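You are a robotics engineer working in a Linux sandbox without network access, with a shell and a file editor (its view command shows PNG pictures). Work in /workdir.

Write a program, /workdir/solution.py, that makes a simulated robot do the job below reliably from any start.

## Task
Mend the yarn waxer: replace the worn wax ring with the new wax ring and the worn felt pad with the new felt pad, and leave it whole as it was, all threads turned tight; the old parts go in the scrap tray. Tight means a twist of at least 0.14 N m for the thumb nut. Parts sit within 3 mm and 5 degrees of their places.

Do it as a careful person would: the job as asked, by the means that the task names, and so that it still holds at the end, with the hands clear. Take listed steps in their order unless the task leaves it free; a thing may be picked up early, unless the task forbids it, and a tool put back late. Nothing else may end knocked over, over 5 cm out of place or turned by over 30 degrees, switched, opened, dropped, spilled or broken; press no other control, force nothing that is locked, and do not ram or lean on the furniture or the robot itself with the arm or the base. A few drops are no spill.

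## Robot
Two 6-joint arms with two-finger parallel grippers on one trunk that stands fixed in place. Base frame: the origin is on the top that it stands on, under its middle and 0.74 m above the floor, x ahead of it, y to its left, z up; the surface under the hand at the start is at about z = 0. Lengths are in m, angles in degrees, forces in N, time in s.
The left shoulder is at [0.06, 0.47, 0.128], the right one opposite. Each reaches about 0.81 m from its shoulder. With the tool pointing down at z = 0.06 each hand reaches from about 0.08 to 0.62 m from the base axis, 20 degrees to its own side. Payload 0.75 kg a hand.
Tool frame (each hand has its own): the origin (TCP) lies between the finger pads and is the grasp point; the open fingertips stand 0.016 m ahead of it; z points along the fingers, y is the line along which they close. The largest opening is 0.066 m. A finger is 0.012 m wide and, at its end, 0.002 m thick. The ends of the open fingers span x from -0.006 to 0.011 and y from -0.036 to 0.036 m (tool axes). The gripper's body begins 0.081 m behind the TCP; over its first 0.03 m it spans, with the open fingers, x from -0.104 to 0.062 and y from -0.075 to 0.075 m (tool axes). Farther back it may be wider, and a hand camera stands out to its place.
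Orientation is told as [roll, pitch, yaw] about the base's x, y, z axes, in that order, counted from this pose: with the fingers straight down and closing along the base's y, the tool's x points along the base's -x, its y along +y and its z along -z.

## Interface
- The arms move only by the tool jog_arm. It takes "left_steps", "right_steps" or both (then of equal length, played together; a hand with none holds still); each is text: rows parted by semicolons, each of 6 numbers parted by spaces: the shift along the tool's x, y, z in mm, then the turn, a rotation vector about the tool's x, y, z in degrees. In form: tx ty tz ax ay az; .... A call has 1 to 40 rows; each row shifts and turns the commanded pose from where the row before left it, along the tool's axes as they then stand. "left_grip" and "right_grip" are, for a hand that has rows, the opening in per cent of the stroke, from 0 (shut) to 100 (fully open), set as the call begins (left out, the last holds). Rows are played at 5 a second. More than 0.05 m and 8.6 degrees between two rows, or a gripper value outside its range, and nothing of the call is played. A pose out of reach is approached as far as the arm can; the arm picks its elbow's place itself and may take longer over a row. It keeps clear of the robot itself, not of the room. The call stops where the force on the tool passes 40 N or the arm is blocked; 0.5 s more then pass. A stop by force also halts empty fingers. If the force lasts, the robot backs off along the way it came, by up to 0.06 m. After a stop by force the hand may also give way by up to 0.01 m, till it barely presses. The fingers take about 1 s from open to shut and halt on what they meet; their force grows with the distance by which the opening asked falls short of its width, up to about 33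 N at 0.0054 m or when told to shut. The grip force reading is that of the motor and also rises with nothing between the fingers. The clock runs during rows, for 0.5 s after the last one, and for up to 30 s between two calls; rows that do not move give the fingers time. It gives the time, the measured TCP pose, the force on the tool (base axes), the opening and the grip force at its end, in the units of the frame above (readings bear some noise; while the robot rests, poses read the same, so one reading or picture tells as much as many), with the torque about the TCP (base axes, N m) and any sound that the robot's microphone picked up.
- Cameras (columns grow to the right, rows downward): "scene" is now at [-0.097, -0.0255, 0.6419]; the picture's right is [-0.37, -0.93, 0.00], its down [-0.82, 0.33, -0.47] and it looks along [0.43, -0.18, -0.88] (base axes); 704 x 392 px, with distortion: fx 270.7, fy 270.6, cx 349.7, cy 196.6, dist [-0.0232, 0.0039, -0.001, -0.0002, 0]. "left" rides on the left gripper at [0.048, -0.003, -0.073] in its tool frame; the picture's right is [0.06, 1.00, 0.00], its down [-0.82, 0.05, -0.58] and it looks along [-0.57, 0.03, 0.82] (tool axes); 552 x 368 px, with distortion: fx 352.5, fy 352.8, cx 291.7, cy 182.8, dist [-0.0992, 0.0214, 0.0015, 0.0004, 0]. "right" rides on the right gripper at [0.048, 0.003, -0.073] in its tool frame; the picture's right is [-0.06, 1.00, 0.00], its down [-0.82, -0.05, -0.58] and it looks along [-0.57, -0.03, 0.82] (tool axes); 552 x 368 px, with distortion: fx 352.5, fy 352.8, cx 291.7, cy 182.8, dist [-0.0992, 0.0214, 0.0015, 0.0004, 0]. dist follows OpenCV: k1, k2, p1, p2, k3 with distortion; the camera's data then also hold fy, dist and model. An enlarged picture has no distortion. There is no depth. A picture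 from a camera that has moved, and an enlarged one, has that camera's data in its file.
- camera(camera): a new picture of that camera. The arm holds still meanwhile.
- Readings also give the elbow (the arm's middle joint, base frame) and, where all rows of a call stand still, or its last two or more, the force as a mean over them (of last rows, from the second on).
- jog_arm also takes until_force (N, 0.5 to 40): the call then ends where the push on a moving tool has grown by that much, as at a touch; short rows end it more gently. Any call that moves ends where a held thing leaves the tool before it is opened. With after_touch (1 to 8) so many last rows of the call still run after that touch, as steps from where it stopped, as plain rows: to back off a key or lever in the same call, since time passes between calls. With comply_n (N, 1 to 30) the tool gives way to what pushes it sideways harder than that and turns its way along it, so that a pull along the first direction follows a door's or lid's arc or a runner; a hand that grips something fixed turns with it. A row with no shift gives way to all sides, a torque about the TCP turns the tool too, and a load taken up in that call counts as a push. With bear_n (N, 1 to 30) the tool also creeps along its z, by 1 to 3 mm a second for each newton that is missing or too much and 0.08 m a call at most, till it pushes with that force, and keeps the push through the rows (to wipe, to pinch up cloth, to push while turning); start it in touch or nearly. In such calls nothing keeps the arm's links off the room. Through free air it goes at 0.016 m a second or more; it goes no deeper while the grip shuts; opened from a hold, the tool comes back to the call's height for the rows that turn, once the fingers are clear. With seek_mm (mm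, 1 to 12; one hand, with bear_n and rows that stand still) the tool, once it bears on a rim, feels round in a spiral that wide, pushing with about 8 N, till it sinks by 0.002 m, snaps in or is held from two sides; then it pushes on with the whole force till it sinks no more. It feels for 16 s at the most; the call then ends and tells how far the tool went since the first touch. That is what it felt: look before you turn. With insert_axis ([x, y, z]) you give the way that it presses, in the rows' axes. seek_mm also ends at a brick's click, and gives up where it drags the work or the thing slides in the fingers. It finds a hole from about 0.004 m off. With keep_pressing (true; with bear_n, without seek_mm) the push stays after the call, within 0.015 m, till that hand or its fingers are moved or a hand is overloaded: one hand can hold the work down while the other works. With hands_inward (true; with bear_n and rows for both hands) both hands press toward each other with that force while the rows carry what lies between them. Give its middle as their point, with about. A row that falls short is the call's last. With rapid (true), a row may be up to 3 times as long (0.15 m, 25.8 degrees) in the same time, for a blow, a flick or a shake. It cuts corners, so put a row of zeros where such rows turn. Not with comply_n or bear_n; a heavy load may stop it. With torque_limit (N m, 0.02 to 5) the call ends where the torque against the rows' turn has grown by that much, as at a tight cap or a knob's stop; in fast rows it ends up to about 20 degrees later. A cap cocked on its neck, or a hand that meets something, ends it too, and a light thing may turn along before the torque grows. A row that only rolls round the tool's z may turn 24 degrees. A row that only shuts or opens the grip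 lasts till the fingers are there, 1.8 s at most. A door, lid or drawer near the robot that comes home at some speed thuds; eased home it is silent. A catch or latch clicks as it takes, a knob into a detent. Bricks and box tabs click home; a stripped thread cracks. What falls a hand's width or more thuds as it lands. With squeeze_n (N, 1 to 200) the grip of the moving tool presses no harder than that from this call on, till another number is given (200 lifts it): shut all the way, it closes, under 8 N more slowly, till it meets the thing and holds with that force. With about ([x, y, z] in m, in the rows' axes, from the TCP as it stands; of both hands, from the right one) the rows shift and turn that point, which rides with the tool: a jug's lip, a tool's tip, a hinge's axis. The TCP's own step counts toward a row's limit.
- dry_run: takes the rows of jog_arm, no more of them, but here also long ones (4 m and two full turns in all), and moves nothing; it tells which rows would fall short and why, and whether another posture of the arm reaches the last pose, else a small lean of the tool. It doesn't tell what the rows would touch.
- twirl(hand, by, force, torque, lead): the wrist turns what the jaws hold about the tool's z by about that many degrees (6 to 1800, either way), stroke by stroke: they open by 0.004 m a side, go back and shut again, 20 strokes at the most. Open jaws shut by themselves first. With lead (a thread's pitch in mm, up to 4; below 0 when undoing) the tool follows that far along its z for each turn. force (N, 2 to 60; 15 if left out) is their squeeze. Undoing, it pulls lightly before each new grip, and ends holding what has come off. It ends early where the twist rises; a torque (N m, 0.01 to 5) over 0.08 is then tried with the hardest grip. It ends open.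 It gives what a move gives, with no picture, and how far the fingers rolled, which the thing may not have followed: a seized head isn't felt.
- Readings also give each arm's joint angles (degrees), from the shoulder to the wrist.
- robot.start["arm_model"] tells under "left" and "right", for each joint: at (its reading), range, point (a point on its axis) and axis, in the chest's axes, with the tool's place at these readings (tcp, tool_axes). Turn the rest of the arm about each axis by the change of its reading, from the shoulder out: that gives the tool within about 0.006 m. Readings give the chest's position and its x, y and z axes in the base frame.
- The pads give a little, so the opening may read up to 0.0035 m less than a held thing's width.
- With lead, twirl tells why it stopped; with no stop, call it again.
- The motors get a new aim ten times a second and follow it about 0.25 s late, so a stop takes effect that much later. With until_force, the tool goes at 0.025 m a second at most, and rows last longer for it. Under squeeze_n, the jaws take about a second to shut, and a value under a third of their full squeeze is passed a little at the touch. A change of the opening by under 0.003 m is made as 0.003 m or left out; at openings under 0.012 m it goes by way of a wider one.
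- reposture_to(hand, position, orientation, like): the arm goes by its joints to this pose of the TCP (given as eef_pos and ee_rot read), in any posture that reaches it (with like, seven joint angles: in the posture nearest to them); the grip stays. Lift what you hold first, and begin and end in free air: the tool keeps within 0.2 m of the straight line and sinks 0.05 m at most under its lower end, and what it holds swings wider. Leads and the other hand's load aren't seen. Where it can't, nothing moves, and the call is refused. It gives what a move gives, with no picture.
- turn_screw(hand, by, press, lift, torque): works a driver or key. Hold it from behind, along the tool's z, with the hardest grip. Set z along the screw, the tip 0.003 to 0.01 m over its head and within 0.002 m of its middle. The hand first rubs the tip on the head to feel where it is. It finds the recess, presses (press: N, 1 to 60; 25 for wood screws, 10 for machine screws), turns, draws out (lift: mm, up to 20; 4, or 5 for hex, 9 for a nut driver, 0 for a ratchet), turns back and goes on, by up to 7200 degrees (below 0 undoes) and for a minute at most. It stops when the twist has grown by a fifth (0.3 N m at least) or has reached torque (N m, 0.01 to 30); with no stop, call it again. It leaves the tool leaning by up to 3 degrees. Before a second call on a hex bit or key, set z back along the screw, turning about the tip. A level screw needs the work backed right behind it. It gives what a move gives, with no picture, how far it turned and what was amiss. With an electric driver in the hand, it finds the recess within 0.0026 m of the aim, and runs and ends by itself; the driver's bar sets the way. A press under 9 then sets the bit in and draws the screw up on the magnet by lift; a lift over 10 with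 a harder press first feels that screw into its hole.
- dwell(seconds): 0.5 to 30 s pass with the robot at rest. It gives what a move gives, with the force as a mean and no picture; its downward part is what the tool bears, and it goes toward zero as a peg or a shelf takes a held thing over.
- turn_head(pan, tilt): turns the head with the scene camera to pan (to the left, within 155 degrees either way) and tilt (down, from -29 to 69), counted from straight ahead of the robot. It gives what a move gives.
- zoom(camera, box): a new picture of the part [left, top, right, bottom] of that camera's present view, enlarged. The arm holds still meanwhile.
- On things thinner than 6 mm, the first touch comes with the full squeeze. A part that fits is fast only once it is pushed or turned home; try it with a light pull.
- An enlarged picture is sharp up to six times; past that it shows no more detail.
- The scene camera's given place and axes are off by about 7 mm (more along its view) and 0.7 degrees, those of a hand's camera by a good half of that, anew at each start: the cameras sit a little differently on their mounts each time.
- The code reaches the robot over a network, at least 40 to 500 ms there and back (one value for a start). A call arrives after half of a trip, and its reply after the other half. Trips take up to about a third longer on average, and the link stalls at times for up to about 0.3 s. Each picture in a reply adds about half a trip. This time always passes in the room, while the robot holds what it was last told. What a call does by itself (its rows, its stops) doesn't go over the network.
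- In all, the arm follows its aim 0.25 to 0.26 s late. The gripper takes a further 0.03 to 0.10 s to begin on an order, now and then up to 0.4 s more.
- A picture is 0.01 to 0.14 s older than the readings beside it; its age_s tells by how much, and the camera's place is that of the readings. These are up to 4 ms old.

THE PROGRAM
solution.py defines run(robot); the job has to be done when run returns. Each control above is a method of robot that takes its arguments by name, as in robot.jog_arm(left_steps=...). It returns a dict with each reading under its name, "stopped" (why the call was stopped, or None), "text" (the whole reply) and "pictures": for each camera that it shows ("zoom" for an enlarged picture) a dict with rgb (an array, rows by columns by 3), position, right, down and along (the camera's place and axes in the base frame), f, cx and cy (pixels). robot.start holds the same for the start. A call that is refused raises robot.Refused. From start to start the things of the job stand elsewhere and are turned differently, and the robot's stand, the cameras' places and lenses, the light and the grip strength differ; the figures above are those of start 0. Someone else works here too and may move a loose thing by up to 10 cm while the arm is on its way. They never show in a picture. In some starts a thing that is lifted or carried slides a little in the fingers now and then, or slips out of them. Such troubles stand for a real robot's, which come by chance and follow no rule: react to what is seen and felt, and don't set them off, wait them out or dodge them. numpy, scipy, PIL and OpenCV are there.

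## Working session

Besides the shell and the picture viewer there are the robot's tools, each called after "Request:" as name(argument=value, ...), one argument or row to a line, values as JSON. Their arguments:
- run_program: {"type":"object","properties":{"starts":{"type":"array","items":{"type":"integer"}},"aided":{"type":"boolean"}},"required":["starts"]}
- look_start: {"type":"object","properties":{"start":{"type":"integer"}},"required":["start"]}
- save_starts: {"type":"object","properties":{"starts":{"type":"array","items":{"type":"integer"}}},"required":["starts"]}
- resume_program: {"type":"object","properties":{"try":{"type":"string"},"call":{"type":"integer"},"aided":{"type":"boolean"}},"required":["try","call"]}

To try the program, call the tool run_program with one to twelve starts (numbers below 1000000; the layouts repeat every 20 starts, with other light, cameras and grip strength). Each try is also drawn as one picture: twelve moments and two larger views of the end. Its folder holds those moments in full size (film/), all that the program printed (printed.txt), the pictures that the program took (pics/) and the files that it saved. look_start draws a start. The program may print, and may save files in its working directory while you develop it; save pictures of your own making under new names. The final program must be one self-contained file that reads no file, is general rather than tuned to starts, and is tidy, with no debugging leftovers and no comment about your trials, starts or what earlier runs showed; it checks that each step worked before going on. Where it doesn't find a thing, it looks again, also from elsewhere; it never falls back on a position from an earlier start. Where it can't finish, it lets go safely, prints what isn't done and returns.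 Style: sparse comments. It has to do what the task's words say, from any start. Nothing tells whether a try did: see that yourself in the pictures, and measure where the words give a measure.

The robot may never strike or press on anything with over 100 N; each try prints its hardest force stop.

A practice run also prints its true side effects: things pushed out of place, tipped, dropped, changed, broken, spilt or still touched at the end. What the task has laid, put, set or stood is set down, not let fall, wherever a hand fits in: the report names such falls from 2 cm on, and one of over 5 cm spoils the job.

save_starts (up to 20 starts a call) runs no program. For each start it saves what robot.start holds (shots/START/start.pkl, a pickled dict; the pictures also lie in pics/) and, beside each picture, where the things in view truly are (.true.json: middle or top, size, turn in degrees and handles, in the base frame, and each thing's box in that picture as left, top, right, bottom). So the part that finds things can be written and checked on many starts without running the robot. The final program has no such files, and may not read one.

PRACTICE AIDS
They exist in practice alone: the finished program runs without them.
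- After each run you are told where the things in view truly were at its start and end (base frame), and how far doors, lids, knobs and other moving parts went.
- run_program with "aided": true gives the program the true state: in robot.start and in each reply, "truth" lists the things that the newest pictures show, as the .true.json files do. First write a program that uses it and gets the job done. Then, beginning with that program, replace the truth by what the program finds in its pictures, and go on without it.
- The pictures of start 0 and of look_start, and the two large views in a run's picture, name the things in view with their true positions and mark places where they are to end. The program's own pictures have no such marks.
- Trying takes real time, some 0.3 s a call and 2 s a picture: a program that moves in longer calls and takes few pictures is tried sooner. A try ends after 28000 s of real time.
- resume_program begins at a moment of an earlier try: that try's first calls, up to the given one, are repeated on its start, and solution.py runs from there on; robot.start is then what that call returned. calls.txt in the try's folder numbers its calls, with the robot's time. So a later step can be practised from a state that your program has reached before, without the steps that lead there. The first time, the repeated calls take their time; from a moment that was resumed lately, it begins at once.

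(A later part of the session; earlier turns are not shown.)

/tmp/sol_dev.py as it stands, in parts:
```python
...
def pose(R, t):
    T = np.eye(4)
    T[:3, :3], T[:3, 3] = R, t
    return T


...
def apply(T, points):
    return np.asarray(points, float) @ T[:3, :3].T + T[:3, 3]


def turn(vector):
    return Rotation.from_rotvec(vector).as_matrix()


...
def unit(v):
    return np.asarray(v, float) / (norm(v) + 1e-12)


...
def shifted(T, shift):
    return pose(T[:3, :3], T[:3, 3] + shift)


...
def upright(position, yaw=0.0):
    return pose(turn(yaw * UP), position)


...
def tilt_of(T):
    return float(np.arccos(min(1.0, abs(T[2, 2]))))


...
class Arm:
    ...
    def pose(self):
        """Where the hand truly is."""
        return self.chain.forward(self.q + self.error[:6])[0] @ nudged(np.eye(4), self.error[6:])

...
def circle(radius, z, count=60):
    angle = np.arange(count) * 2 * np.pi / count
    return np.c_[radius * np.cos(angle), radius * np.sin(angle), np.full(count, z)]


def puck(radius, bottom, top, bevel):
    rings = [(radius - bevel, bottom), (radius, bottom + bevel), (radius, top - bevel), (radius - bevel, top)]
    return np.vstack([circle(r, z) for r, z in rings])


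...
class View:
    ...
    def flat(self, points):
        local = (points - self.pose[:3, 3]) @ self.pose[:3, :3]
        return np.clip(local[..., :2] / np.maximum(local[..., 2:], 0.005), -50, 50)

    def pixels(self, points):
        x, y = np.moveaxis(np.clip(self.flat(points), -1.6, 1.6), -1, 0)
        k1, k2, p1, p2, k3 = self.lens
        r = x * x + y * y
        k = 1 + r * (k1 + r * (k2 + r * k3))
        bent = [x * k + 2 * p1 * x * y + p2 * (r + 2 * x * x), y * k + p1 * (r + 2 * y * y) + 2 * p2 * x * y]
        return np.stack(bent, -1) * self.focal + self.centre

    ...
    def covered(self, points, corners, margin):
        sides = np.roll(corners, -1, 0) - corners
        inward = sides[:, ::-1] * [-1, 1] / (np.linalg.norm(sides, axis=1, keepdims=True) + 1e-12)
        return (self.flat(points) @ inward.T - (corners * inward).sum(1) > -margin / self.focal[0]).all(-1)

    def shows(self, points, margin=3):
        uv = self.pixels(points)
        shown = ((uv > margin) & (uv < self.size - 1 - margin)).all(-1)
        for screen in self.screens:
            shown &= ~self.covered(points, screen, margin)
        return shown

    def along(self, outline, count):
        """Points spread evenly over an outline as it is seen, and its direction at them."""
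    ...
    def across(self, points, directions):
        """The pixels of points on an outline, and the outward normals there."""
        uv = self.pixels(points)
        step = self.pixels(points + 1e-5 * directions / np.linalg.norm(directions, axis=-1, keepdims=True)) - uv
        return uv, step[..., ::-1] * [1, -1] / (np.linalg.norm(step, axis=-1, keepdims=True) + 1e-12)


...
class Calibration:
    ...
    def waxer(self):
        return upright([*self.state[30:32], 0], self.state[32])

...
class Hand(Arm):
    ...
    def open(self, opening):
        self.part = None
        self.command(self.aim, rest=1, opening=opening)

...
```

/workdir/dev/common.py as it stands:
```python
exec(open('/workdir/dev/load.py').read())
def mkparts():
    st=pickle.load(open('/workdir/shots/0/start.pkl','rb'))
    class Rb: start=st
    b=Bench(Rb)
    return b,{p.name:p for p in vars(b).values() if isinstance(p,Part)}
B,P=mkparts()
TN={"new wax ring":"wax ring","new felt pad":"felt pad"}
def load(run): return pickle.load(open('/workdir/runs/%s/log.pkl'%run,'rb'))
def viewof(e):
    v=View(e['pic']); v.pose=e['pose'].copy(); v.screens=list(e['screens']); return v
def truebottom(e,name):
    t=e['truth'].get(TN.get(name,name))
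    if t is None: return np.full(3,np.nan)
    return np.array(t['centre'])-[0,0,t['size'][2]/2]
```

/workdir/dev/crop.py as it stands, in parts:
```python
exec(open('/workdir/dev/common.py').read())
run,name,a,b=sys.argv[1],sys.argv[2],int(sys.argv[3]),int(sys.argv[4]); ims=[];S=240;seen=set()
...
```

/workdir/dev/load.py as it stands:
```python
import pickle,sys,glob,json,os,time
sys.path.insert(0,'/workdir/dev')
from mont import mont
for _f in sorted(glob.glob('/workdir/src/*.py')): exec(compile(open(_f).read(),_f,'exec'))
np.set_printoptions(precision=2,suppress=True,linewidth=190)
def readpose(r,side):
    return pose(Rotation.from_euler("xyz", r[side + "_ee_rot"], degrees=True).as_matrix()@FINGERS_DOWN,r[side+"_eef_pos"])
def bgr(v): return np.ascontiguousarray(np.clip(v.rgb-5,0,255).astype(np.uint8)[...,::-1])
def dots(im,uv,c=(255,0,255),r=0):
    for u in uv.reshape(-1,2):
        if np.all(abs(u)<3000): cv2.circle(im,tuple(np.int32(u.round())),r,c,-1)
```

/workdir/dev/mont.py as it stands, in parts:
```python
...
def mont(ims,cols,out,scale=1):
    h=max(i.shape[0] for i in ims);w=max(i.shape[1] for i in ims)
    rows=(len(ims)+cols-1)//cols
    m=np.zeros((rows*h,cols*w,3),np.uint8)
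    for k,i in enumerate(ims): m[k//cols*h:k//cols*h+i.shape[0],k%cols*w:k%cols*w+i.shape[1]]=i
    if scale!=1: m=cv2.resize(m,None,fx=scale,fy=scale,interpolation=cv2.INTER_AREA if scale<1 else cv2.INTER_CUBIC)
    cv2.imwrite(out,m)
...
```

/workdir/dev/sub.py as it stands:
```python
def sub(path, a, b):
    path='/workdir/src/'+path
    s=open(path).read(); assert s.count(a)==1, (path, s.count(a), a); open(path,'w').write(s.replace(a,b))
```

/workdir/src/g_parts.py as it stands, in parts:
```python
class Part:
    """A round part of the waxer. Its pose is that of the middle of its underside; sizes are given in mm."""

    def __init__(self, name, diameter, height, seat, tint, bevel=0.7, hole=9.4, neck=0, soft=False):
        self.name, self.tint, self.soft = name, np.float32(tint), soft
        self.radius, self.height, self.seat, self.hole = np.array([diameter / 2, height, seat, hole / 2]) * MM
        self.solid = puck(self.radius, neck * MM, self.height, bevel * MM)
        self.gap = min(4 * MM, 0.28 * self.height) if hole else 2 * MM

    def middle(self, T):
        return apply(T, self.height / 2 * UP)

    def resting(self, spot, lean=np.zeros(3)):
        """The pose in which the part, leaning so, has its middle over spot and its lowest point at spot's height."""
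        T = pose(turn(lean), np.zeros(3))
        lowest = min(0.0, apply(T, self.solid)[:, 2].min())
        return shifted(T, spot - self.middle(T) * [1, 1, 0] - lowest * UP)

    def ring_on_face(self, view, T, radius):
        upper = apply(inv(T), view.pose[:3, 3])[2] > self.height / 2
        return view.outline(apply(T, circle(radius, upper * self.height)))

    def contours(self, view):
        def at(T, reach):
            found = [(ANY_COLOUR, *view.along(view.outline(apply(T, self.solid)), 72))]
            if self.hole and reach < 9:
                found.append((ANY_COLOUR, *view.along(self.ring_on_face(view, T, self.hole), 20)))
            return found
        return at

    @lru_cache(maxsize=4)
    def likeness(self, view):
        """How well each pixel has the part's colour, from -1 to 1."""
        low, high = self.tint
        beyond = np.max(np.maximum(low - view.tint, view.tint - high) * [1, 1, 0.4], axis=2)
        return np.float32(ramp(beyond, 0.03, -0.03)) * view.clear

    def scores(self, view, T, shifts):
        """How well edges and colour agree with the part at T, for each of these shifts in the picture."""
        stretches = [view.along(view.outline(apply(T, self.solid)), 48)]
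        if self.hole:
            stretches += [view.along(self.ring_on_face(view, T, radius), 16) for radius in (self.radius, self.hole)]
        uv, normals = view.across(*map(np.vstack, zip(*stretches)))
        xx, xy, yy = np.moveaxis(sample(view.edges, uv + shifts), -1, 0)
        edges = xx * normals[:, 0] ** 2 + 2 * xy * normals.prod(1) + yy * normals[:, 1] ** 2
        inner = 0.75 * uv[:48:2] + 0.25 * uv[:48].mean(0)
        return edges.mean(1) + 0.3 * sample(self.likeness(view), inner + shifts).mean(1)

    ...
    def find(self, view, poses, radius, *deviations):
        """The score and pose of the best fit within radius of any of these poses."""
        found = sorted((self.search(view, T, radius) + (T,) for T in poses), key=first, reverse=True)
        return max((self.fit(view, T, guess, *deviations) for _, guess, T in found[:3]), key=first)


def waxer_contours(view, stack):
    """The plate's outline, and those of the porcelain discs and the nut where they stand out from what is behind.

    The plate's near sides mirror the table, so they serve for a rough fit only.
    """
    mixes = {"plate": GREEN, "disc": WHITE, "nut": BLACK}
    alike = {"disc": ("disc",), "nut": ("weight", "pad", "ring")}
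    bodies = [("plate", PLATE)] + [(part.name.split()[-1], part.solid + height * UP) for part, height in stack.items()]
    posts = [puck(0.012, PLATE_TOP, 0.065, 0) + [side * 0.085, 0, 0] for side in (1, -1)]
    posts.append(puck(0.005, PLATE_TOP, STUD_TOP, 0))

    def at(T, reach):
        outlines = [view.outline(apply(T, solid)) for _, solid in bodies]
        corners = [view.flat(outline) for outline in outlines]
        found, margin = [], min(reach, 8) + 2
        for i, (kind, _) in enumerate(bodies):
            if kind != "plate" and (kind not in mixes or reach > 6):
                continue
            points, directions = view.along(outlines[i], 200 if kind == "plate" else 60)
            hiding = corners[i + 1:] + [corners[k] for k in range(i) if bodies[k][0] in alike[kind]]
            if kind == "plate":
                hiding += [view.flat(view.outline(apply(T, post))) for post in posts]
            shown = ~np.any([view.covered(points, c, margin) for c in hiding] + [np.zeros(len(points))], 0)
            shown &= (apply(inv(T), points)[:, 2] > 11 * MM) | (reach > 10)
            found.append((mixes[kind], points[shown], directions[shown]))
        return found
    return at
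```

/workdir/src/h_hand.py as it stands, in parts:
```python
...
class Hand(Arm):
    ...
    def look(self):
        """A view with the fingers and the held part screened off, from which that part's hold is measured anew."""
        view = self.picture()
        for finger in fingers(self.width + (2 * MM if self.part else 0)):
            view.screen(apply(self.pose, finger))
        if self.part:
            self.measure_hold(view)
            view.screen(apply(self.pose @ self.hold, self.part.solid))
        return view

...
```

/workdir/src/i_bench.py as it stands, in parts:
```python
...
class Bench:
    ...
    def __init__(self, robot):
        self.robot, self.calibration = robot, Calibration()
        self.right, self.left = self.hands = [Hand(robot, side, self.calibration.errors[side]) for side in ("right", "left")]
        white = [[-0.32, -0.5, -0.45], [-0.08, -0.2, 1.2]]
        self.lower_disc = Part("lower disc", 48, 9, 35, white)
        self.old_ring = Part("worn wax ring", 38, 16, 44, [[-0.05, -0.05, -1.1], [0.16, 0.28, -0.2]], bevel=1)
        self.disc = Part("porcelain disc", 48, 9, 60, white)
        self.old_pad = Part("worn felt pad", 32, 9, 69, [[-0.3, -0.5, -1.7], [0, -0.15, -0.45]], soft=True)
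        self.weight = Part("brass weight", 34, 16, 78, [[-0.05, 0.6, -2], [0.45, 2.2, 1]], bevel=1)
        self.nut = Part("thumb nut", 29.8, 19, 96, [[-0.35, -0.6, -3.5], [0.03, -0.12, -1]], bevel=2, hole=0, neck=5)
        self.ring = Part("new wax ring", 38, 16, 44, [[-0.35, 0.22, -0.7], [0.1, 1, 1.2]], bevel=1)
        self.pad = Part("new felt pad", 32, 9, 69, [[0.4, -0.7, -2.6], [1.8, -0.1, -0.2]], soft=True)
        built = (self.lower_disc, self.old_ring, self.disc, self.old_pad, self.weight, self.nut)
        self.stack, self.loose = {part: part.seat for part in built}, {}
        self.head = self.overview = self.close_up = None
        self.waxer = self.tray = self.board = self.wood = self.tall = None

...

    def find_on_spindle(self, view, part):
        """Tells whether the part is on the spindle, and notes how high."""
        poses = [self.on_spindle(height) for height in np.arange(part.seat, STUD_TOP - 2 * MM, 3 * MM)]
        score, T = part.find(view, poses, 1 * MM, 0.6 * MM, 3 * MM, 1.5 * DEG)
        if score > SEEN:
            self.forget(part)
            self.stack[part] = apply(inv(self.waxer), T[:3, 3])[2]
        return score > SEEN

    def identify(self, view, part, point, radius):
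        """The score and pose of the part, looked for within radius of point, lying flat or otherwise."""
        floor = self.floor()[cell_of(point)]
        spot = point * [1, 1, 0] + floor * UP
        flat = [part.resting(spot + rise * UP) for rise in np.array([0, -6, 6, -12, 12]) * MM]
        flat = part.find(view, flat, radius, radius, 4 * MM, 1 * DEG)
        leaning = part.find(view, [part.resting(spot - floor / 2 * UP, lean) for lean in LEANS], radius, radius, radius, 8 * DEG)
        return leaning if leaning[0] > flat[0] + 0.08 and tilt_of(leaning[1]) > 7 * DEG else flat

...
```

View /workdir/pics/m.png

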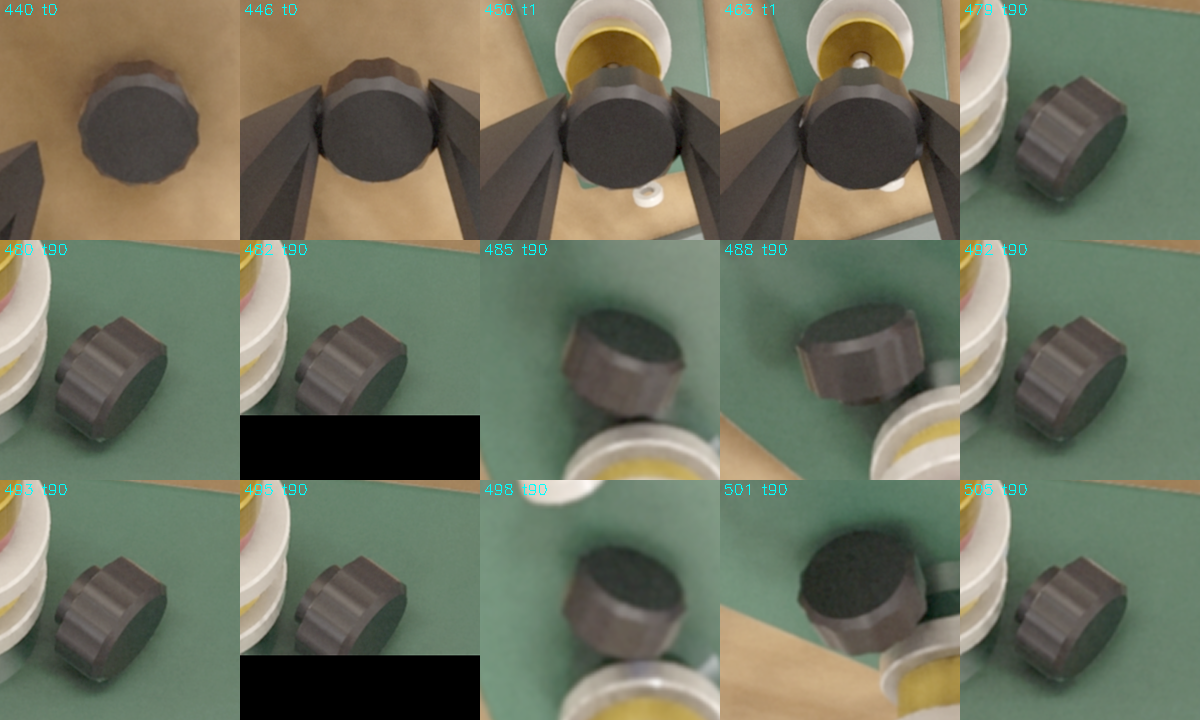

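```bash
cd /workdir && cp -r src old/src_ctx_a && python3 - <<'P'
exec(open('/workdir/dev/sub.py').read())
s=open('src/g_parts.py').read()
head=s[:s.index('    @lru_cache(maxsize=4)')]
new='''class Part:
    """A round part of the waxer. Its pose is that of the middle of its underside; sizes are given in mm."""
    HOLE = 4.7 * MM

    def __init__(self, name, diameter, height, seat, tint, bevel=0.7, squeeze=16):
        self.name, self.tint, self.squeeze, self.soft = name, np.float32(tint), squeeze, squeeze < 3
        self.radius, self.height, self.seat, self.bevel = np.array([diameter / 2, height, seat, bevel]) * MM
        self.solid = self.body = puck(self.radius, 0, self.height, self.bevel)
        self.gap = min(4 * MM, 0.28 * self.height)

    def middle(self, T):
        return apply(T, self.height / 2 * UP)

    def resting(self, spot, lean=np.zeros(3)):
        """The pose in which the part, leaning so, has its middle over spot and its lowest point at spot's height."""
        T = pose(turn(lean), np.zeros(3))
        return shifted(T, spot - self.middle(T) * [1, 1, 0] - apply(T, self.solid)[:, 2].min() * UP)

    def lines(self, view, T):
        """Points and directions along the silhouette, and along the rims of the face that the camera sees."""
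        upper = apply(inv(T), view.pose[:3, 3])[2] > self.height / 2
        inset = RIM * self.bevel
        rim = circle(self.radius - inset, self.height - self.bevel + inset if upper else self.bevel - inset)
        shapes = [(self.body, 60), (rim, 30), (circle(self.HOLE, upper * self.height), 20)]
        return [view.along(view.outline(apply(T, shape)), count) for shape, count in shapes]

    def contours(self, view):
        return lambda T, reach: [(ANY_COLOUR, *line) for line in self.lines(view, T)]

'''
s=s.replace(head,new)
a=s.index('        stretches = [view.along(view.outline(apply(T, self.solid)), 48)]'); b=s.index('        xx, xy, yy')
s=s[:a]+'''        lines = self.lines(view, T)
        uv, normals = view.across(*map(np.vstack, zip(*lines)))
'''+s[b:]
s=s.replace("        inner = 0.75 * uv[:48:2] + 0.25 * uv[:48].mean(0)\n","        inner = 0.75 * uv[:48:2] + 0.25 * view.pixels(self.middle(T))\n")
s=s.replace('''def waxer_contours(view, stack):''','''class Nut(Part):
    """A knob with a chamfered top, on a short neck."""

    def __init__(self, *sizes, **options):
        super().__init__(*sizes, **options)
        self.face, self.neck = circle(self.radius - self.bevel, self.height), puck(8 * MM, 0, 4.5 * MM, 0)
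        self.body = np.vstack([circle(self.radius, 4.5 * MM), circle(self.radius, 17 * MM), self.face])
        self.solid, self.gap = np.vstack([self.body, self.neck]), 2 * MM

    def lines(self, view, T):
        height = apply(inv(T), view.pose[:3, 3])[2]
        body, neck = (view.outline(apply(T, shape)) for shape in (self.body, self.neck))
        lines = []
        for outline, other, count in ((body, neck, 60), (neck, body, 30)):
            points, directions = view.along(outline, count)
            free = ~view.covered(points, view.flat(other), 0)
            lines.append((points[free], directions[free]))
        rims = [self.face] if height > self.height else [circle(8 * MM, 0), circle(3.3 * MM, 0)] * bool(height < 0)
        return lines + [view.along(view.outline(apply(T, rim)), 36 // len(rims)) for rim in rims]


def waxer_contours(view, stack):''')
s=s.replace("part.solid + height * UP) for part, height in stack.items()]","part.body + height * UP) for part, height in stack.items()]")
open('src/g_parts.py','w').write("RIM = 0.5\n"+s)
sub('i_bench.py','''[0, -0.15, -0.45]], soft=True)''','''[0, -0.15, -0.45]], squeeze=1.8)''')
sub('i_bench.py','''[1.8, -0.1, -0.2]], soft=True)''','''[1.8, -0.1, -0.2]], squeeze=1.8)''')
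sub('i_bench.py','''[0.45, 2.2, 1]], bevel=1)''','''[0.45, 2.2, 1]], bevel=1, squeeze=200)''')
sub('i_bench.py','''Part("thumb nut", 29.8, 19, 96, [[-0.35, -0.6, -3.5], [0.03, -0.12, -1]], bevel=2, hole=0, neck=5)''','''Nut("thumb nut", 30, 19, 96, [[-0.35, -0.6, -3.5], [0.03, -0.12, -1]], bevel=2.1, squeeze=200)''')
P
cat > dev/bench.py <<'P'
exec(open('/workdir/dev/common.py').read())
from multiprocessing import Pool
runs=sys.argv[1].split(',')
ES=[]
for run in runs:
    for e in load(run):
        if e['kind']=='part' and e['how'] in ('measure_hold','measure','find_on_spindle','identify') and len(e['poses'])<20: e['run']=run; ES.append(e)
def one(i):
    global RIM
    e=ES[i]; p=P[e['name']]; v=viewof(e); out=[]
    t=e['truth'].get(TN.get(e['name'],e['name']))
    tc=np.array(t['centre']) if t else np.full(3,np.nan); tt=t.get('tilt',0) if t else np.nan
    out.append((e['score'],np.degrees(tilt_of(e['fit']))-tt,*((p.middle(e['fit'])-tc)*1e3)))
    for var in VARS:
        exec(var,globals())
        s,T=p.find(v,e['poses'],e['radius'],*e['dev'])
        out.append((s,np.degrees(tilt_of(T))-tt,*((p.middle(T)-tc)*1e3)))
    return out
VARS=sys.argv[2:]
with Pool(os.cpu_count()) as pool: R=np.array(pool.map(one,range(len(ES))))
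pickle.dump(([(e['run'],e['n'],e['name'],e['how'],len(e['poses'])) for e in ES],R),open('/tmp/bench.pkl','wb'))
keys=sorted({(e['name'],e['how'],len(e['poses'])>6) for e in ES})
for k in keys:
    idx=[i for i,e in enumerate(ES) if (e['name'],e['how'],len(e['poses'])>6)==k and max(R[i,:,0])>0.4 and np.isfinite(R[i]).all()]
    if len(idx)<2: continue
    print('%-15s %-15s %d n%2d'%(*k,len(idx)),' | '.join('s%.2f/%.2f t%4.1f/%4.1f z%4.1f±%.1f'%(np.median(r[:,0]),r[:,0].min(),np.median(abs(r[:,1])),abs(r[:,1]).max(),np.median(r[:,4]),np.std(r[:,4])) for r in R[idx].transpose(1,0,2)))
P
nproc; time OMP_NUM_THREADS=1 python3 dev/bench.py 034_start1,035_start0,035_start2,035_start3,035_start13,035_start6,035_start12 "RIM=0.5" "RIM=1.0"
```

```text
2
brass weight    find_on_spindle 1 n 6 s0.95/0.86 t 1.4/ 1.7 z-0.4±0.2 | s0.94/0.91 t 1.9/ 2.3 z-0.4±0.2 | s0.88/0.83 t 0.5/ 1.2 z-0.2±0.2
brass weight    identify        0 n 7 s0.93/0.65 t 1.1/ 1.3 z-1.8±2.4 | s0.96/0.71 t 1.3/ 1.8 z-1.4±0.7 | s0.81/0.64 t 1.0/ 1.7 z 0.1±1.8
brass weight    measure         0 n 6 s0.83/0.80 t 1.5/ 2.0 z-0.8±0.4 | s0.80/0.73 t 1.7/ 2.2 z-0.6±0.4 | s0.74/0.64 t 1.1/ 1.2 z 0.0±0.3
brass weight    measure_hold    0 n28 s0.69/0.40 t 1.2/ 2.8 z 0.4±0.8 | s0.73/0.61 t 1.3/ 2.4 z 0.6±0.4 | s0.69/0.37 t 0.5/ 1.6 z 0.7±0.5
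brass weight    measure_hold    1 n28 s0.71/0.58 t 1.6/ 3.2 z 0.4±0.3 | s0.76/0.66 t 1.4/ 2.8 z 0.7±0.3 | s0.71/0.60 t 0.6/ 3.5 z 0.7±0.3
new felt pad    find_on_spindle 1 n 6 s0.93/0.88 t 1.5/ 1.9 z-0.1±0.3 | s0.93/0.85 t 2.1/ 2.6 z 0.1±0.3 | s0.82/0.75 t 2.0/ 2.6 z 0.0±0.3
new felt pad    identify        0 n18 s1.05/0.62 t 0.6/39.5 z-3.3±2.2 | s1.03/0.53 t 0.9/39.7 z-1.8±1.8 | s0.89/0.51 t 0.6/39.4 z-1.2±2.0
new felt pad    measure         0 n12 s1.00/0.92 t 1.3/ 4.3 z-1.5±1.3 | s1.00/0.95 t 1.8/ 4.7 z-1.2±1.2 | s0.87/0.79 t 0.8/ 6.8 z-1.3±1.3
new felt pad    measure_hold    0 n30 s0.79/0.49 t 2.9/15.3 z-1.8±1.5 | s0.80/0.49 t 4.0/14.9 z-1.6±1.5 | s0.76/0.50 t 3.0/15.4 z-1.8±1.6
new felt pad    measure_hold    1 n30 s0.83/0.67 t 5.5/17.0 z-2.4±2.4 | s0.82/0.68 t 4.4/14.4 z-2.0±1.8 | s0.81/0.65 t 5.7/12.3 z-2.1±1.6
new wax ring    identify        0 n19 s1.13/0.42 t 0.7/35.6 z-1.8±2.2 | s1.14/0.35 t 1.5/35.5 z-0.9±1.8 | s0.93/0.33 t 0.4/35.5 z-0.8±1.6
new wax ring    measure         0 n12 s1.13/0.75 t 1.1/ 2.2 z-0.5±1.1 | s1.06/0.77 t 1.9/ 2.5 z-0.2±1.3 | s0.92/0.80 t 0.6/ 1.4 z-0.3±1.2
new wax ring    measure_hold    0 n25 s0.82/0.50 t 1.5/ 3.1 z-0.2±1.0 | s0.76/0.54 t 2.1/ 2.9 z-0.1±0.9 | s0.72/0.56 t 0.4/ 3.8 z 0.1±1.0
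new wax ring    measure_hold    1 n25 s0.82/0.48 t 1.9/ 3.3 z-0.2±1.0 | s0.79/0.56 t 2.3/ 3.0 z-0.1±1.0 | s0.73/0.56 t 0.3/ 4.0 z 0.2±1.0
porcelain disc  find_on_spindle 1 n 6 s0.87/0.85 t 0.3/ 0.5 z-1.3±0.3 | s0.89/0.88 t 0.9/ 1.2 z-1.1±0.3 | s0.78/0.74 t 0.7/ 0.9 z-1.1±0.2
porcelain disc  identify        0 n 6 s1.05/1.00 t 0.6/ 0.7 z-1.5±1.0 | s1.10/1.01 t 0.9/ 1.0 z-1.2±0.9 | s0.90/0.87 t 0.6/ 0.8 z-1.3±1.0
porcelain disc  measure         0 n 6 s1.02/0.97 t 0.5/ 1.2 z-1.0±0.9 | s0.96/0.91 t 0.9/ 1.8 z-0.9±0.9 | s0.89/0.78 t 0.3/ 1.1 z-0.8±0.9
porcelain disc  measure_hold    0 n24 s0.81/0.70 t 0.5/ 1.1 z-0.7±39.0 | s0.78/0.68 t 1.1/ 2.4 z-0.9±39.0 | s0.78/0.65 t 0.4/ 1.4 z-0.4±39.0
porcelain disc  measure_hold    1 n24 s0.82/0.74 t 0.9/ 4.6 z-1.1±39.1 | s0.79/0.71 t 1.9/ 4.7 z-1.1±39.0 | s0.78/0.66 t 0.5/ 4.9 z-0.6±39.0
thumb nut       find_on_spindle 0 n 5 s0.69/0.62 t 2.5/ 3.1 z 1.2±0.3 | s0.62/0.57 t 0.6/ 0.8 z 0.4±0.2 | s0.62/0.57 t 0.6/ 0.8 z 0.4±0.2
thumb nut       identify        0 n10 s0.65/0.41 t 0.2/89.8 z 2.6±1.6 | s0.46/0.30 t 0.3/89.9 z 0.4±1.1 | s0.46/0.30 t 0.3/89.9 z 0.4±1.1
thumb nut       measure         0 n 7 s0.69/0.61 t 0.2/ 0.3 z 1.8±0.8 | s0.53/0.49 t 0.5/ 0.5 z 0.6±0.4 | s0.53/0.49 t 0.5/ 0.5 z 0.6±0.4
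thumb nut       measure_hold    0 n29 s0.57/0.26 t 0.6/27.9 z 1.5±0.8 | s0.50/0.28 t 0.6/27.8 z 0.6±0.6 | s0.50/0.28 t 0.6/27.8 z 0.6±0.6
thumb nut       measure_hold    1 n29 s0.59/0.48 t 3.0/28.8 z 1.4±1.4 | s0.51/0.44 t 0.7/ 1.8 z 0.4±0.6 | s0.51/0.44 t 0.7/ 1.8 z 0.4±0.6
worn felt pad   find_on_spindle 1 n14 s0.76/0.72 t 0.4/ 0.7 z-0.0±0.3 | s0.69/0.65 t 0.7/ 1.0 z 0.5±0.5 | s0.63/0.58 t 0.6/ 0.9 z 0.6±0.4
worn felt pad   identify        0 n13 s0.95/0.74 t 0.4/180.0 z 0.8±1.6 | s0.92/0.75 t 0.6/179.9 z 1.0±1.4 | s0.92/0.72 t 0.3/179.9 z 2.6±1.7
worn felt pad   measure_hold    0 n10 s0.50/0.39 t15.8/177.6 z-1.0±1.1 | s0.54/0.40 t15.6/177.1 z-0.9±1.0 | s0.48/0.33 t15.3/179.1 z-0.5±1.1
worn felt pad   measure_hold    1 n16 s0.51/0.40 t12.3/174.3 z-2.9±2.5 | s0.57/0.38 t12.2/176.2 z-2.7±1.9 | s0.52/0.40 t 8.5/176.3 z-2.3±2.4
worn wax ring   identify        0 n11 s0.81/0.70 t 0.6/ 0.9 z 1.7±2.5 | s0.89/0.67 t 0.7/ 1.0 z 1.3±3.0 | s0.87/0.69 t 1.0/ 1.3 z 2.1±2.3
worn wax ring   measure_hold    0 n18 s0.69/0.51 t 1.8/ 3.8 z 0.2±0.8 | s0.64/0.47 t 2.3/ 3.8 z 0.3±0.8 | s0.65/0.49 t 0.4/ 4.1 z 0.4±0.8
worn wax ring   measure_hold    1 n18 s0.74/0.56 t 2.7/ 5.6 z 0.1±0.8 | s0.69/0.49 t 2.4/ 5.8 z 0.3±1.0 | s0.64/0.49 t 0.5/ 4.2 z 0.4±0.9
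real	0m57.771s
user	1m50.705s
sys	0m0.994s
```

```bash
cd /workdir && sed -i 's/^RIM = 0.5/RIM = 1.0/' src/g_parts.py && cat > dev/v6.py <<'P'
exec(open('/workdir/dev/common.py').read())
# v6.py cols size run:n,n  re-fits logged finds with the present model; one tile per (view, wide search)
cols,S=int(sys.argv[1]),int(sys.argv[2]); ims=[]; Z=float(os.environ.get('Z',1.5)); G=float(os.environ.get('G',0.7))
for arg in sys.argv[3:]:
  run,sel=arg.split(':'); best={}
  for e in load(run):
    if e['kind']=='part' and str(e['n']) in sel.split(','):
        p=P[e['name']]; v=viewof(e)
        poses=e['poses']
        s,T=p.find(v,poses,e['radius'],*e['dev']); k=(e['n'],e['name'])
        t=e['truth'].get(TN.get(e['name'],e['name']),{})
        print(run,e['n'],e['name'],e['how'],len(poses),'s %.2f (was %.2f) tilt %.1f true %s'%(s,e['score'],np.degrees(tilt_of(T)),t.get('tilt')),(p.middle(T)-t.get('centre',np.nan))*1e3)
        if k not in best or s>best[k][0]: best[k]=(s,T,e,v,p)
  for s,T,e,v,p in best.values():
    im=(255*(bgr(v)/255.)**G).astype(np.uint8)
    uv=v.pixels(apply(T,p.solid)); c=(uv.min(0)+uv.max(0))/2; k=S/(Z*np.ptp(uv,axis=0).max())
    M=np.array([[k,0,S/2-k*c[0]],[0,k,S/2-k*c[1]]]); im=cv2.warpAffine(im,M,(S,S),flags=cv2.INTER_CUBIC)
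    for pts,_ in p.lines(v,T):
        if len(pts): dots(im,v.pixels(pts[v.shows(pts)])*k+M[:,2],(255,0,255) if 'new felt' not in p.name else (0,255,0),1)
    cv2.putText(im,'%s %d %.2f t%.0f'%(run[9:],e['n'],s,np.degrees(tilt_of(T))),(3,14),0,.5,(255,255,0),1); ims.append(im)
mont(ims,cols,'pics/m.png')
P
python3 - <<'P'
import pickle,numpy as np
K,R=pickle.load(open('/tmp/bench.pkl','rb'))
for k,r in zip(K,R):
    if 'felt' in k[2] and k[3]=='measure_hold' and k[4]>6: print(k[0],k[1],k[2],np.round(r[2],2))
P
```

```text
034_start1 149 worn felt pad [  0.14  38.17  -3.5  -11.26  43.97]
034_start1 170 worn felt pad [ 3.000e-02  2.972e+01  4.630e+00 -1.147e+01  5.416e+01]
034_start1 191 worn felt pad [ 0.2  31.55 -0.68 -9.76 34.15]
034_start1 212 worn felt pad [ 4.000e-02  2.970e+01 -5.100e+00 -1.062e+01  4.687e+01]
034_start1 234 worn felt pad [  0.12  36.22  -3.25 -10.51  40.56]
034_start1 256 worn felt pad [  0.13  39.22  -3.53 -12.58  45.31]
034_start1 278 worn felt pad [ 0.56  4.18  2.7  -0.78 -3.38]
034_start1 283 worn felt pad [ 1.0000e-02 -1.4818e+02 -1.3849e+02 -2.4091e+02  1.3600e+02]
034_start1 301 worn felt pad [   0.58 -176.28    2.41   -0.88   -0.98]
034_start1 304 worn felt pad [   0.55 -171.68    1.44   -0.22   -2.24]
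034_start1 308 worn felt pad [   0.42 -173.5     3.5     2.87   -6.54]
034_start1 470 new felt pad [ 0.84  6.28  5.58 -3.68 -1.82]
034_start1 474 new felt pad [ 0.86  5.5   3.35 -4.09 -2.41]
034_start1 494 new felt pad [ 0.81  9.14  3.27 -0.3  -2.75]
034_start1 498 new felt pad [ 0.9  -0.77  3.13 -0.85 -2.63]
034_start1 504 new felt pad [ 0.83 -4.72  2.55 -1.67 -2.32]
035_start0 152 worn felt pad [ 0.15 38.47 -7.33 -7.49 44.92]
035_start0 174 worn felt pad [ 0.57  6.71  1.79  4.09 -1.81]
035_start0 178 worn felt pad [ 0.43  9.56  5.16  7.21 -2.29]
035_start0 181 worn felt pad [  0.5  -15.46   4.64   4.88  -7.31]
035_start0 343 new felt pad [ 0.68  7.54 -0.64 -0.01 -1.71]
035_start0 347 new felt pad [  0.71 -12.25   2.34  -0.49  -7.14]
035_start0 367 new felt pad [ 0.8   8.01  2.23  1.36 -4.86]
035_start0 371 new felt pad [ 0.8  -1.4   3.04  3.7  -1.91]
035_start0 377 new felt pad [ 0.76  5.72  2.59  3.   -0.5 ]
035_start2 139 worn felt pad [ 0.45  7.24  4.99 -0.88 -2.35]
035_start2 143 worn felt pad [ 0.44  7.53  4.27 -0.22 -3.89]
035_start2 146 worn felt pad [  0.4  -10.2    1.44  -1.84  -2.05]
035_start2 307 new felt pad [ 0.82  8.86  4.21 -3.48 -2.58]
035_start2 311 new felt pad [ 0.81  4.63  2.88 -3.51 -0.12]
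035_start2 331 new felt pad [ 0.79  7.77  4.74 -0.15 -3.1 ]
035_start2 335 new felt pad [ 0.87 -2.51  4.37 -0.33 -1.83]
035_start2 341 new felt pad [ 0.91 -6.48  4.09 -1.65 -1.85]
035_start3 136 worn felt pad [ 0.62  1.02  0.88  0.11 -0.99]
035_start3 140 worn felt pad [ 0.27  4.39  2.96  1.79 -3.19]
035_start3 143 worn felt pad [ 0.36 16.79  3.38  2.03 -8.06]
035_start3 308 new felt pad [ 0.81  7.95  1.12 -2.07 -1.25]
035_start3 313 new felt pad [ 0.79 -7.7   2.64 -0.24 -3.99]
035_start3 332 new felt pad [ 0.83  7.39  1.35  0.2  -1.36]
035_start3 336 new felt pad [ 0.81 -1.78  1.62 -0.65 -1.81]
035_start3 342 new felt pad [ 0.85 -1.97  0.83  0.23 -1.05]
035_start13 172 worn felt pad [ 0.59  6.3  -2.09  2.46 -1.61]
035_start13 176 worn felt pad [0.37 1.5  0.76 0.8  0.4 ]
035_start13 179 worn felt pad [ 0.43  5.95  0.84  1.82 -1.76]
035_start13 352 new felt pad [ 0.81  8.43 -6.66  0.94 -2.51]
035_start13 356 new felt pad [ 0.82 -7.88 -2.02 -0.57 -1.7 ]
035_start13 379 new felt pad [ 0.9   5.   -1.9   1.55 -3.82]
035_start13 383 new felt pad [ 0.85 -2.29 -2.15  3.65 -2.33]
035_start13 388 new felt pad [ 0.89 -4.09 -1.81  2.92 -1.61]
035_start6 148 worn felt pad [ 0.09 32.46 -2.26 -9.47 43.57]
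035_start6 169 worn felt pad [ 0.21 32.31 -0.19 -9.54 36.86]
035_start6 190 worn felt pad [ 0.2  35.35 -0.85 -9.8  36.89]
035_start6 210 worn felt pad [ 0.1  31.46 -3.82 -9.08 41.7 ]
035_start6 231 worn felt pad [  0.12  35.98  -3.29 -11.54  43.78]
035_start6 252 worn felt pad [  0.16  35.42  -1.9  -11.42  41.8 ]
035_start12 139 worn felt pad [  0.11  34.15 -11.62  -3.35  38.84]
035_start12 160 worn felt pad [ 3.000e-02  3.087e+01 -6.990e+00 -5.310e+00  5.446e+01]
035_start12 181 worn felt pad [ 0.61  5.19 -3.27  4.91 -1.28]
035_start12 185 worn felt pad [ 0.44 15.36 -1.83  7.92 -7.61]
035_start12 188 worn felt pad [ 0.55 15.65 -1.89  7.45 -8.08]
035_start12 354 new felt pad [ 0.81  5.7   3.99  7.84 -0.46]
035_start12 359 new felt pad [ 0.76  2.53 -1.55  5.88 -0.96]
035_start12 377 new felt pad [ 0.75  8.21 -4.09  6.88 -3.04]
035_start12 381 new felt pad [ 0.74 -2.73 -2.99  5.24 -3.21]
035_start12 387 new felt pad [ 0.65 -2.89 -3.07  7.72 -6.65]
```

```bash
cd /workdir && python3 dev/v6.py 4 330 035_start0:174,181,343,347,367 035_start2:139,146,307 035_start3:140,143 035_start12:185,387
```

```text
035_start0 174 worn felt pad measure_hold 15 s 0.57 (was 0.52) tilt 7.7 true 1 [ 1.79  4.09 -1.81]
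035_start0 174 worn felt pad measure_hold 1 s 0.46 (was 0.45) tilt 1.4 true 1 [ 1.66  3.59 -0.13]
035_start0 181 worn felt pad measure_hold 15 s 0.50 (was 0.61) tilt 13.5 true 29 [ 4.64  4.88 -7.31]
035_start0 181 worn felt pad measure_hold 1 s 0.33 (was 0.40) tilt 0.5 true 29 [ 4.39  7.07 -0.91]
035_start0 343 new felt pad measure_hold 15 s 0.68 (was 0.80) tilt 7.5 true 0 [-0.64 -0.01 -1.71]
035_start0 343 new felt pad measure_hold 1 s 0.50 (was 0.49) tilt 1.6 true 0 [-1.29 -0.   -0.21]
035_start0 347 new felt pad measure_hold 15 s 0.71 (was 0.87) tilt 3.7 true 16 [ 2.34 -0.49 -7.14]
035_start0 347 new felt pad measure_hold 1 s 0.71 (was 0.89) tilt 0.6 true 16 [ 2.27 -0.57 -7.06]
035_start0 367 new felt pad measure_hold 15 s 0.80 (was 0.82) tilt 8.0 true 0 [ 2.23  1.36 -4.86]
035_start0 367 new felt pad measure_hold 1 s 0.67 (was 0.78) tilt 4.6 true 0 [ 2.18  1.1  -4.11]
035_start2 139 worn felt pad measure_hold 15 s 0.45 (was 0.40) tilt 7.2 true 0 [ 4.99 -0.88 -2.35]
035_start2 139 worn felt pad measure_hold 1 s 0.33 (was 0.34) tilt 0.5 true 0 [ 4.63 -1.44 -0.31]
035_start2 146 worn felt pad measure_hold 15 s 0.40 (was 0.46) tilt 18.8 true 29 [ 1.44 -1.84 -2.05]
035_start2 146 worn felt pad measure_hold 1 s 0.34 (was 0.46) tilt 0.6 true 29 [ 1.6  -1.5  -3.31]
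035_start2 307 new felt pad measure_hold 15 s 0.82 (was 0.85) tilt 8.9 true 0 [ 4.21 -3.48 -2.58]
035_start2 307 new felt pad measure_hold 1 s 0.76 (was 0.76) tilt 0.7 true 0 [ 3.8  -3.14 -0.79]
035_start3 140 worn felt pad measure_hold 15 s 0.27 (was 0.30) tilt 10.4 true 6 [ 2.96  1.79 -3.19]
035_start3 140 worn felt pad measure_hold 1 s 0.25 (was 0.25) tilt 4.1 true 6 [ 2.5   2.45 -1.44]
035_start3 143 worn felt pad measure_hold 15 s 0.36 (was 0.38) tilt 21.8 true 5 [ 3.38  2.03 -8.06]
035_start3 143 worn felt pad measure_hold 1 s 0.32 (was 0.32) tilt 1.9 true 5 [ 0.28  1.56 -2.12]
035_start12 185 worn felt pad measure_hold 15 s 0.44 (was 0.41) tilt 17.4 true 2 [-1.83  7.92 -7.61]
035_start12 185 worn felt pad measure_hold 1 s 0.34 (was 0.33) tilt 1.5 true 2 [-4.84  4.72 -0.11]
035_start12 387 new felt pad measure_hold 15 s 0.65 (was 0.67) tilt 2.1 true 5 [-3.07  7.72 -6.65]
035_start12 387 new felt pad measure_hold 1 s 0.62 (was 0.62) tilt 2.0 true 5 [-3.45  4.19 -1.75]
```

View /workdir/pics/m.png

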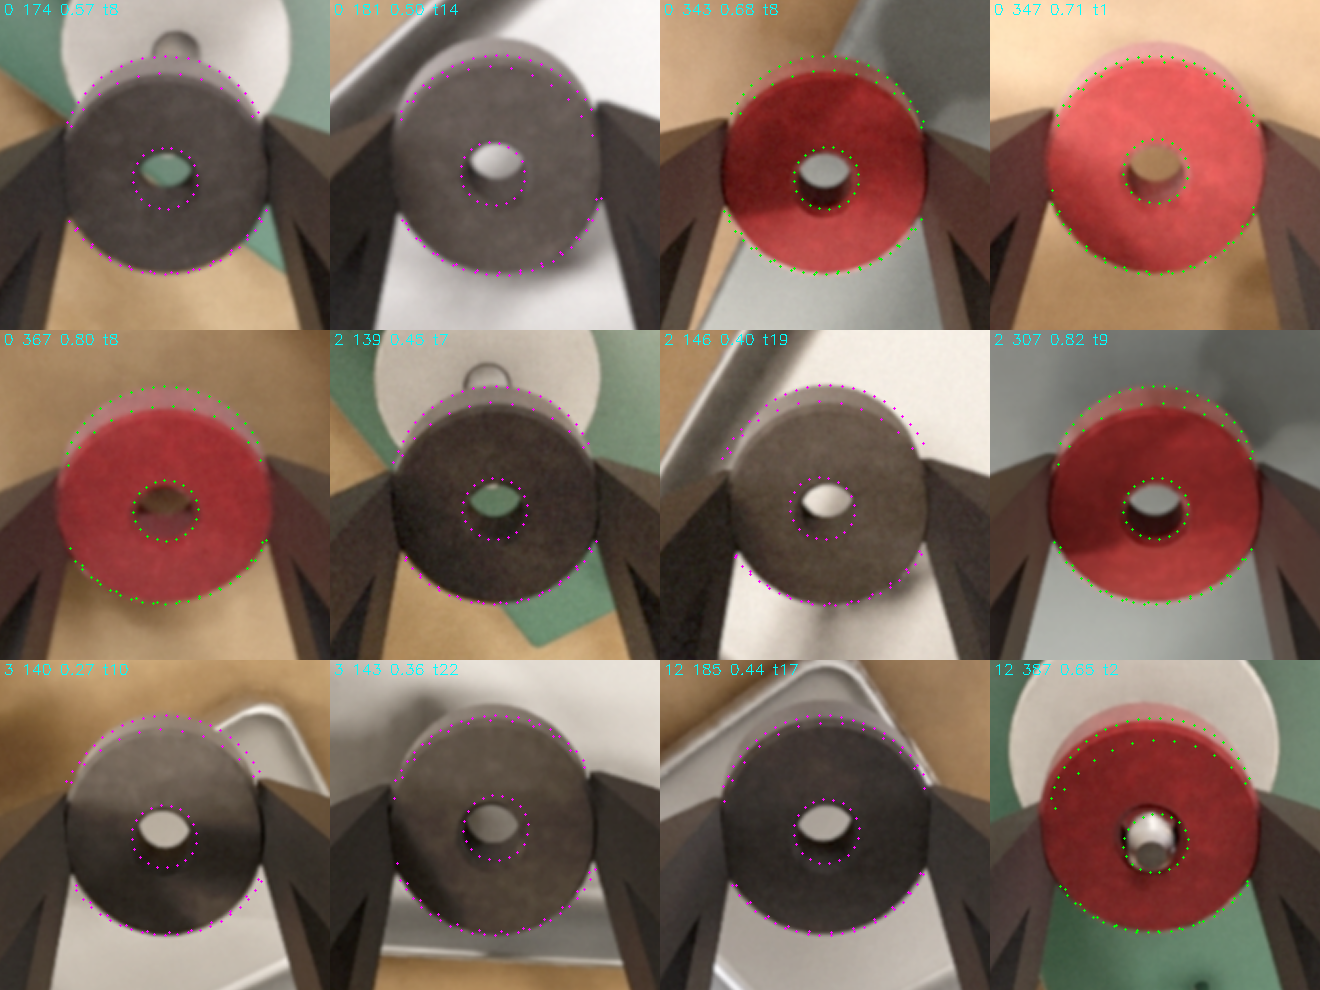

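```bash
cd /workdir && cat > dev/feltfit.py <<'P'
exec(open('/workdir/dev/common.py').read())
from multiprocessing import Pool
ES=[];seen=set()
for run in '034_start1,035_start0,035_start2,035_start3,035_start13,035_start6,035_start12'.split(','):
    for e in load(run):
        if e['kind']=='part' and sys.argv[1] in e['name'] and e['how'] in ('measure_hold','measure') and e['score']>0.3 and len(e['poses'])==1:
            t=e['truth'].get(TN.get(e['name'],e['name']))
            if t and t.get('tilt',0)<=1 and np.degrees(tilt_of(e['fit']))<6: e['v']=viewof(e); e['t']=t; ES.append(e)
print(len(ES))
def lines(self, view, T):
    upper = apply(inv(T), view.pose[:3, 3])[2] > self.height / 2
    z=upper*self.height; b=self.bevel
    rim = circle(self.radius - RIM*b, self.height-b+RIM*b if upper else b-RIM*b)
    out=[view.along(view.outline(apply(T, shape)), count) for shape, count in [(self.body, 60), (rim, 30), (circle(self.HOLE, z), 20)]]
    if THRU:
        near=view.flat(view.outline(apply(T,circle(self.HOLE,z))))
        pts,d=view.along(view.outline(apply(T,circle(self.HOLE,self.height-z))),24)
        k=view.covered(pts,near,-2); out.append((pts[k],d[k]))
    return out
Part.lines=lines
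def one(a):
    global THRU,RIM
    r,b,hole,THRU,RIM=a; out={}
    for e in ES:
        p=P[e['name']]; p.radius=r*MM;p.bevel=b*MM;p.HOLE=hole*MM;p.solid=p.body=puck(p.radius,0,p.height,p.bevel)
        T=upright(e['fit'][:3,3]); 
        s,T=p.fit(e['v'],T,T,4*MM,4*MM,8*DEG)
        c=e['v'].pose[:3,3]-T[:3,3]; lean=np.degrees(T[:2,2]@unit(c[:2]))
        out.setdefault(e['how'],[]).append((s,lean,(p.middle(T)[2]-e['t']['centre'][2])*1e3))
    return str(a)+' '+' | '.join('%s n%d s%.2f lean %.1f±%.1f z%.1f±%.1f'%(k,len(v),np.mean(np.array(v)[:,0]),*[f(np.array(v)[:,j]) for j in (1,2) for f in (np.median,np.std)]) for k,v in sorted(out.items()))
with Pool(2) as pool:
    for l in pool.imap(one,eval(sys.argv[2])): print(l)
P
OMP_NUM_THREADS=1 python3 dev/feltfit.py felt "list(product([16],[0.7,1.2,1.8],[4.7,4.3],[0,1],[0.5,1]))"
```

```text
27
(16, 0.7, 4.7, 0, 0.5) measure n11 s1.06 lean 4.0±1.7 z-1.5±1.2 | measure_hold n16 s0.75 lean 5.2±0.8 z-2.1±1.0
(16, 0.7, 4.7, 0, 1) measure n11 s0.92 lean 6.2±1.9 z-1.5±1.2 | measure_hold n16 s0.75 lean 7.3±1.2 z-2.2±1.1
(16, 0.7, 4.7, 1, 0.5) measure n11 s1.02 lean 3.7±1.6 z-1.5±1.2 | measure_hold n16 s0.76 lean 4.8±0.8 z-1.9±1.0
(16, 0.7, 4.7, 1, 1) measure n11 s0.89 lean 5.3±1.6 z-1.5±1.2 | measure_hold n16 s0.72 lean 6.7±1.4 z-2.2±1.1
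(16, 0.7, 4.3, 0, 0.5) measure n11 s1.08 lean 4.5±0.9 z-1.5±1.1 | measure_hold n16 s0.84 lean 4.9±0.9 z-1.8±1.1
(16, 0.7, 4.3, 0, 1) measure n11 s0.98 lean 5.7±1.8 z-1.5±1.1 | measure_hold n16 s0.81 lean 6.6±0.8 z-1.9±1.0
(16, 0.7, 4.3, 1, 0.5) measure n11 s1.02 lean 5.1±0.9 z-1.5±1.1 | measure_hold n16 s0.86 lean 4.8±0.9 z-1.8±1.0
(16, 0.7, 4.3, 1, 1) measure n11 s0.94 lean 5.9±1.7 z-1.4±1.1 | measure_hold n16 s0.82 lean 6.4±0.7 z-1.9±1.0
(16, 1.2, 4.7, 0, 0.5) measure n11 s0.98 lean 4.9±1.9 z-0.7±1.2 | measure_hold n16 s0.71 lean 5.8±0.8 z-1.2±1.0
(16, 1.2, 4.7, 0, 1) measure n11 s0.80 lean 2.8±0.9 z-0.8±1.0 | measure_hold n16 s0.62 lean 3.8±1.9 z-0.4±1.1
(16, 1.2, 4.7, 1, 0.5) measure n11 s0.95 lean 4.2±1.6 z-0.7±1.2 | measure_hold n16 s0.67 lean 5.5±0.8 z-1.0±1.0
(16, 1.2, 4.7, 1, 1) measure n11 s0.79 lean 2.5±0.7 z-0.8±1.0 | measure_hold n16 s0.60 lean 3.1±1.3 z0.1±1.1
(16, 1.2, 4.3, 0, 0.5) measure n11 s1.01 lean 5.5±0.9 z-0.7±1.0 | measure_hold n16 s0.82 lean 5.8±1.0 z-0.9±1.1
(16, 1.2, 4.3, 0, 1) measure n11 s0.86 lean 4.7±0.9 z-0.8±1.1 | measure_hold n16 s0.66 lean 6.3±1.7 z-0.8±1.1
(16, 1.2, 4.3, 1, 0.5) measure n11 s0.97 lean 5.7±0.9 z-0.7±1.0 | measure_hold n16 s0.84 lean 5.4±1.0 z-0.9±1.1
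(16, 1.2, 4.3, 1, 1) measure n11 s0.83 lean 5.3±0.9 z-0.8±1.0 | measure_hold n16 s0.69 lean 5.5±1.5 z-0.8±1.1
(16, 1.8, 4.7, 0, 0.5) measure n11 s0.85 lean 5.8±2.1 z-0.0±1.3 | measure_hold n16 s0.65 lean 6.7±1.1 z-0.3±1.2
(16, 1.8, 4.7, 0, 1) measure n11 s0.75 lean 4.8±2.0 z-0.3±1.2 | measure_hold n16 s0.57 lean 5.7±1.4 z-0.1±1.4
(16, 1.8, 4.7, 1, 0.5) measure n11 s0.81 lean 4.3±1.8 z0.1±1.2 | measure_hold n16 s0.59 lean 6.0±1.1 z0.1±1.1
(16, 1.8, 4.7, 1, 1) measure n11 s0.73 lean 4.0±1.7 z-0.1±1.1 | measure_hold n16 s0.53 lean 4.4±1.9 z0.5±1.6
(16, 1.8, 4.3, 0, 0.5) measure n11 s0.93 lean 6.4±1.0 z0.2±1.1 | measure_hold n16 s0.74 lean 7.1±1.0 z-0.0±1.2
(16, 1.8, 4.3, 0, 1) measure n11 s0.81 lean 6.3±0.8 z-0.2±1.1 | measure_hold n16 s0.66 lean 7.1±0.7 z-0.3±1.0
(16, 1.8, 4.3, 1, 0.5) measure n11 s0.89 lean 6.4±0.8 z0.2±1.0 | measure_hold n16 s0.74 lean 6.0±1.2 z0.3±1.2
(16, 1.8, 4.3, 1, 1) measure n11 s0.80 lean 6.2±0.6 z-0.2±1.1 | measure_hold n16 s0.69 lean 6.3±0.8 z-0.1±1.1
```

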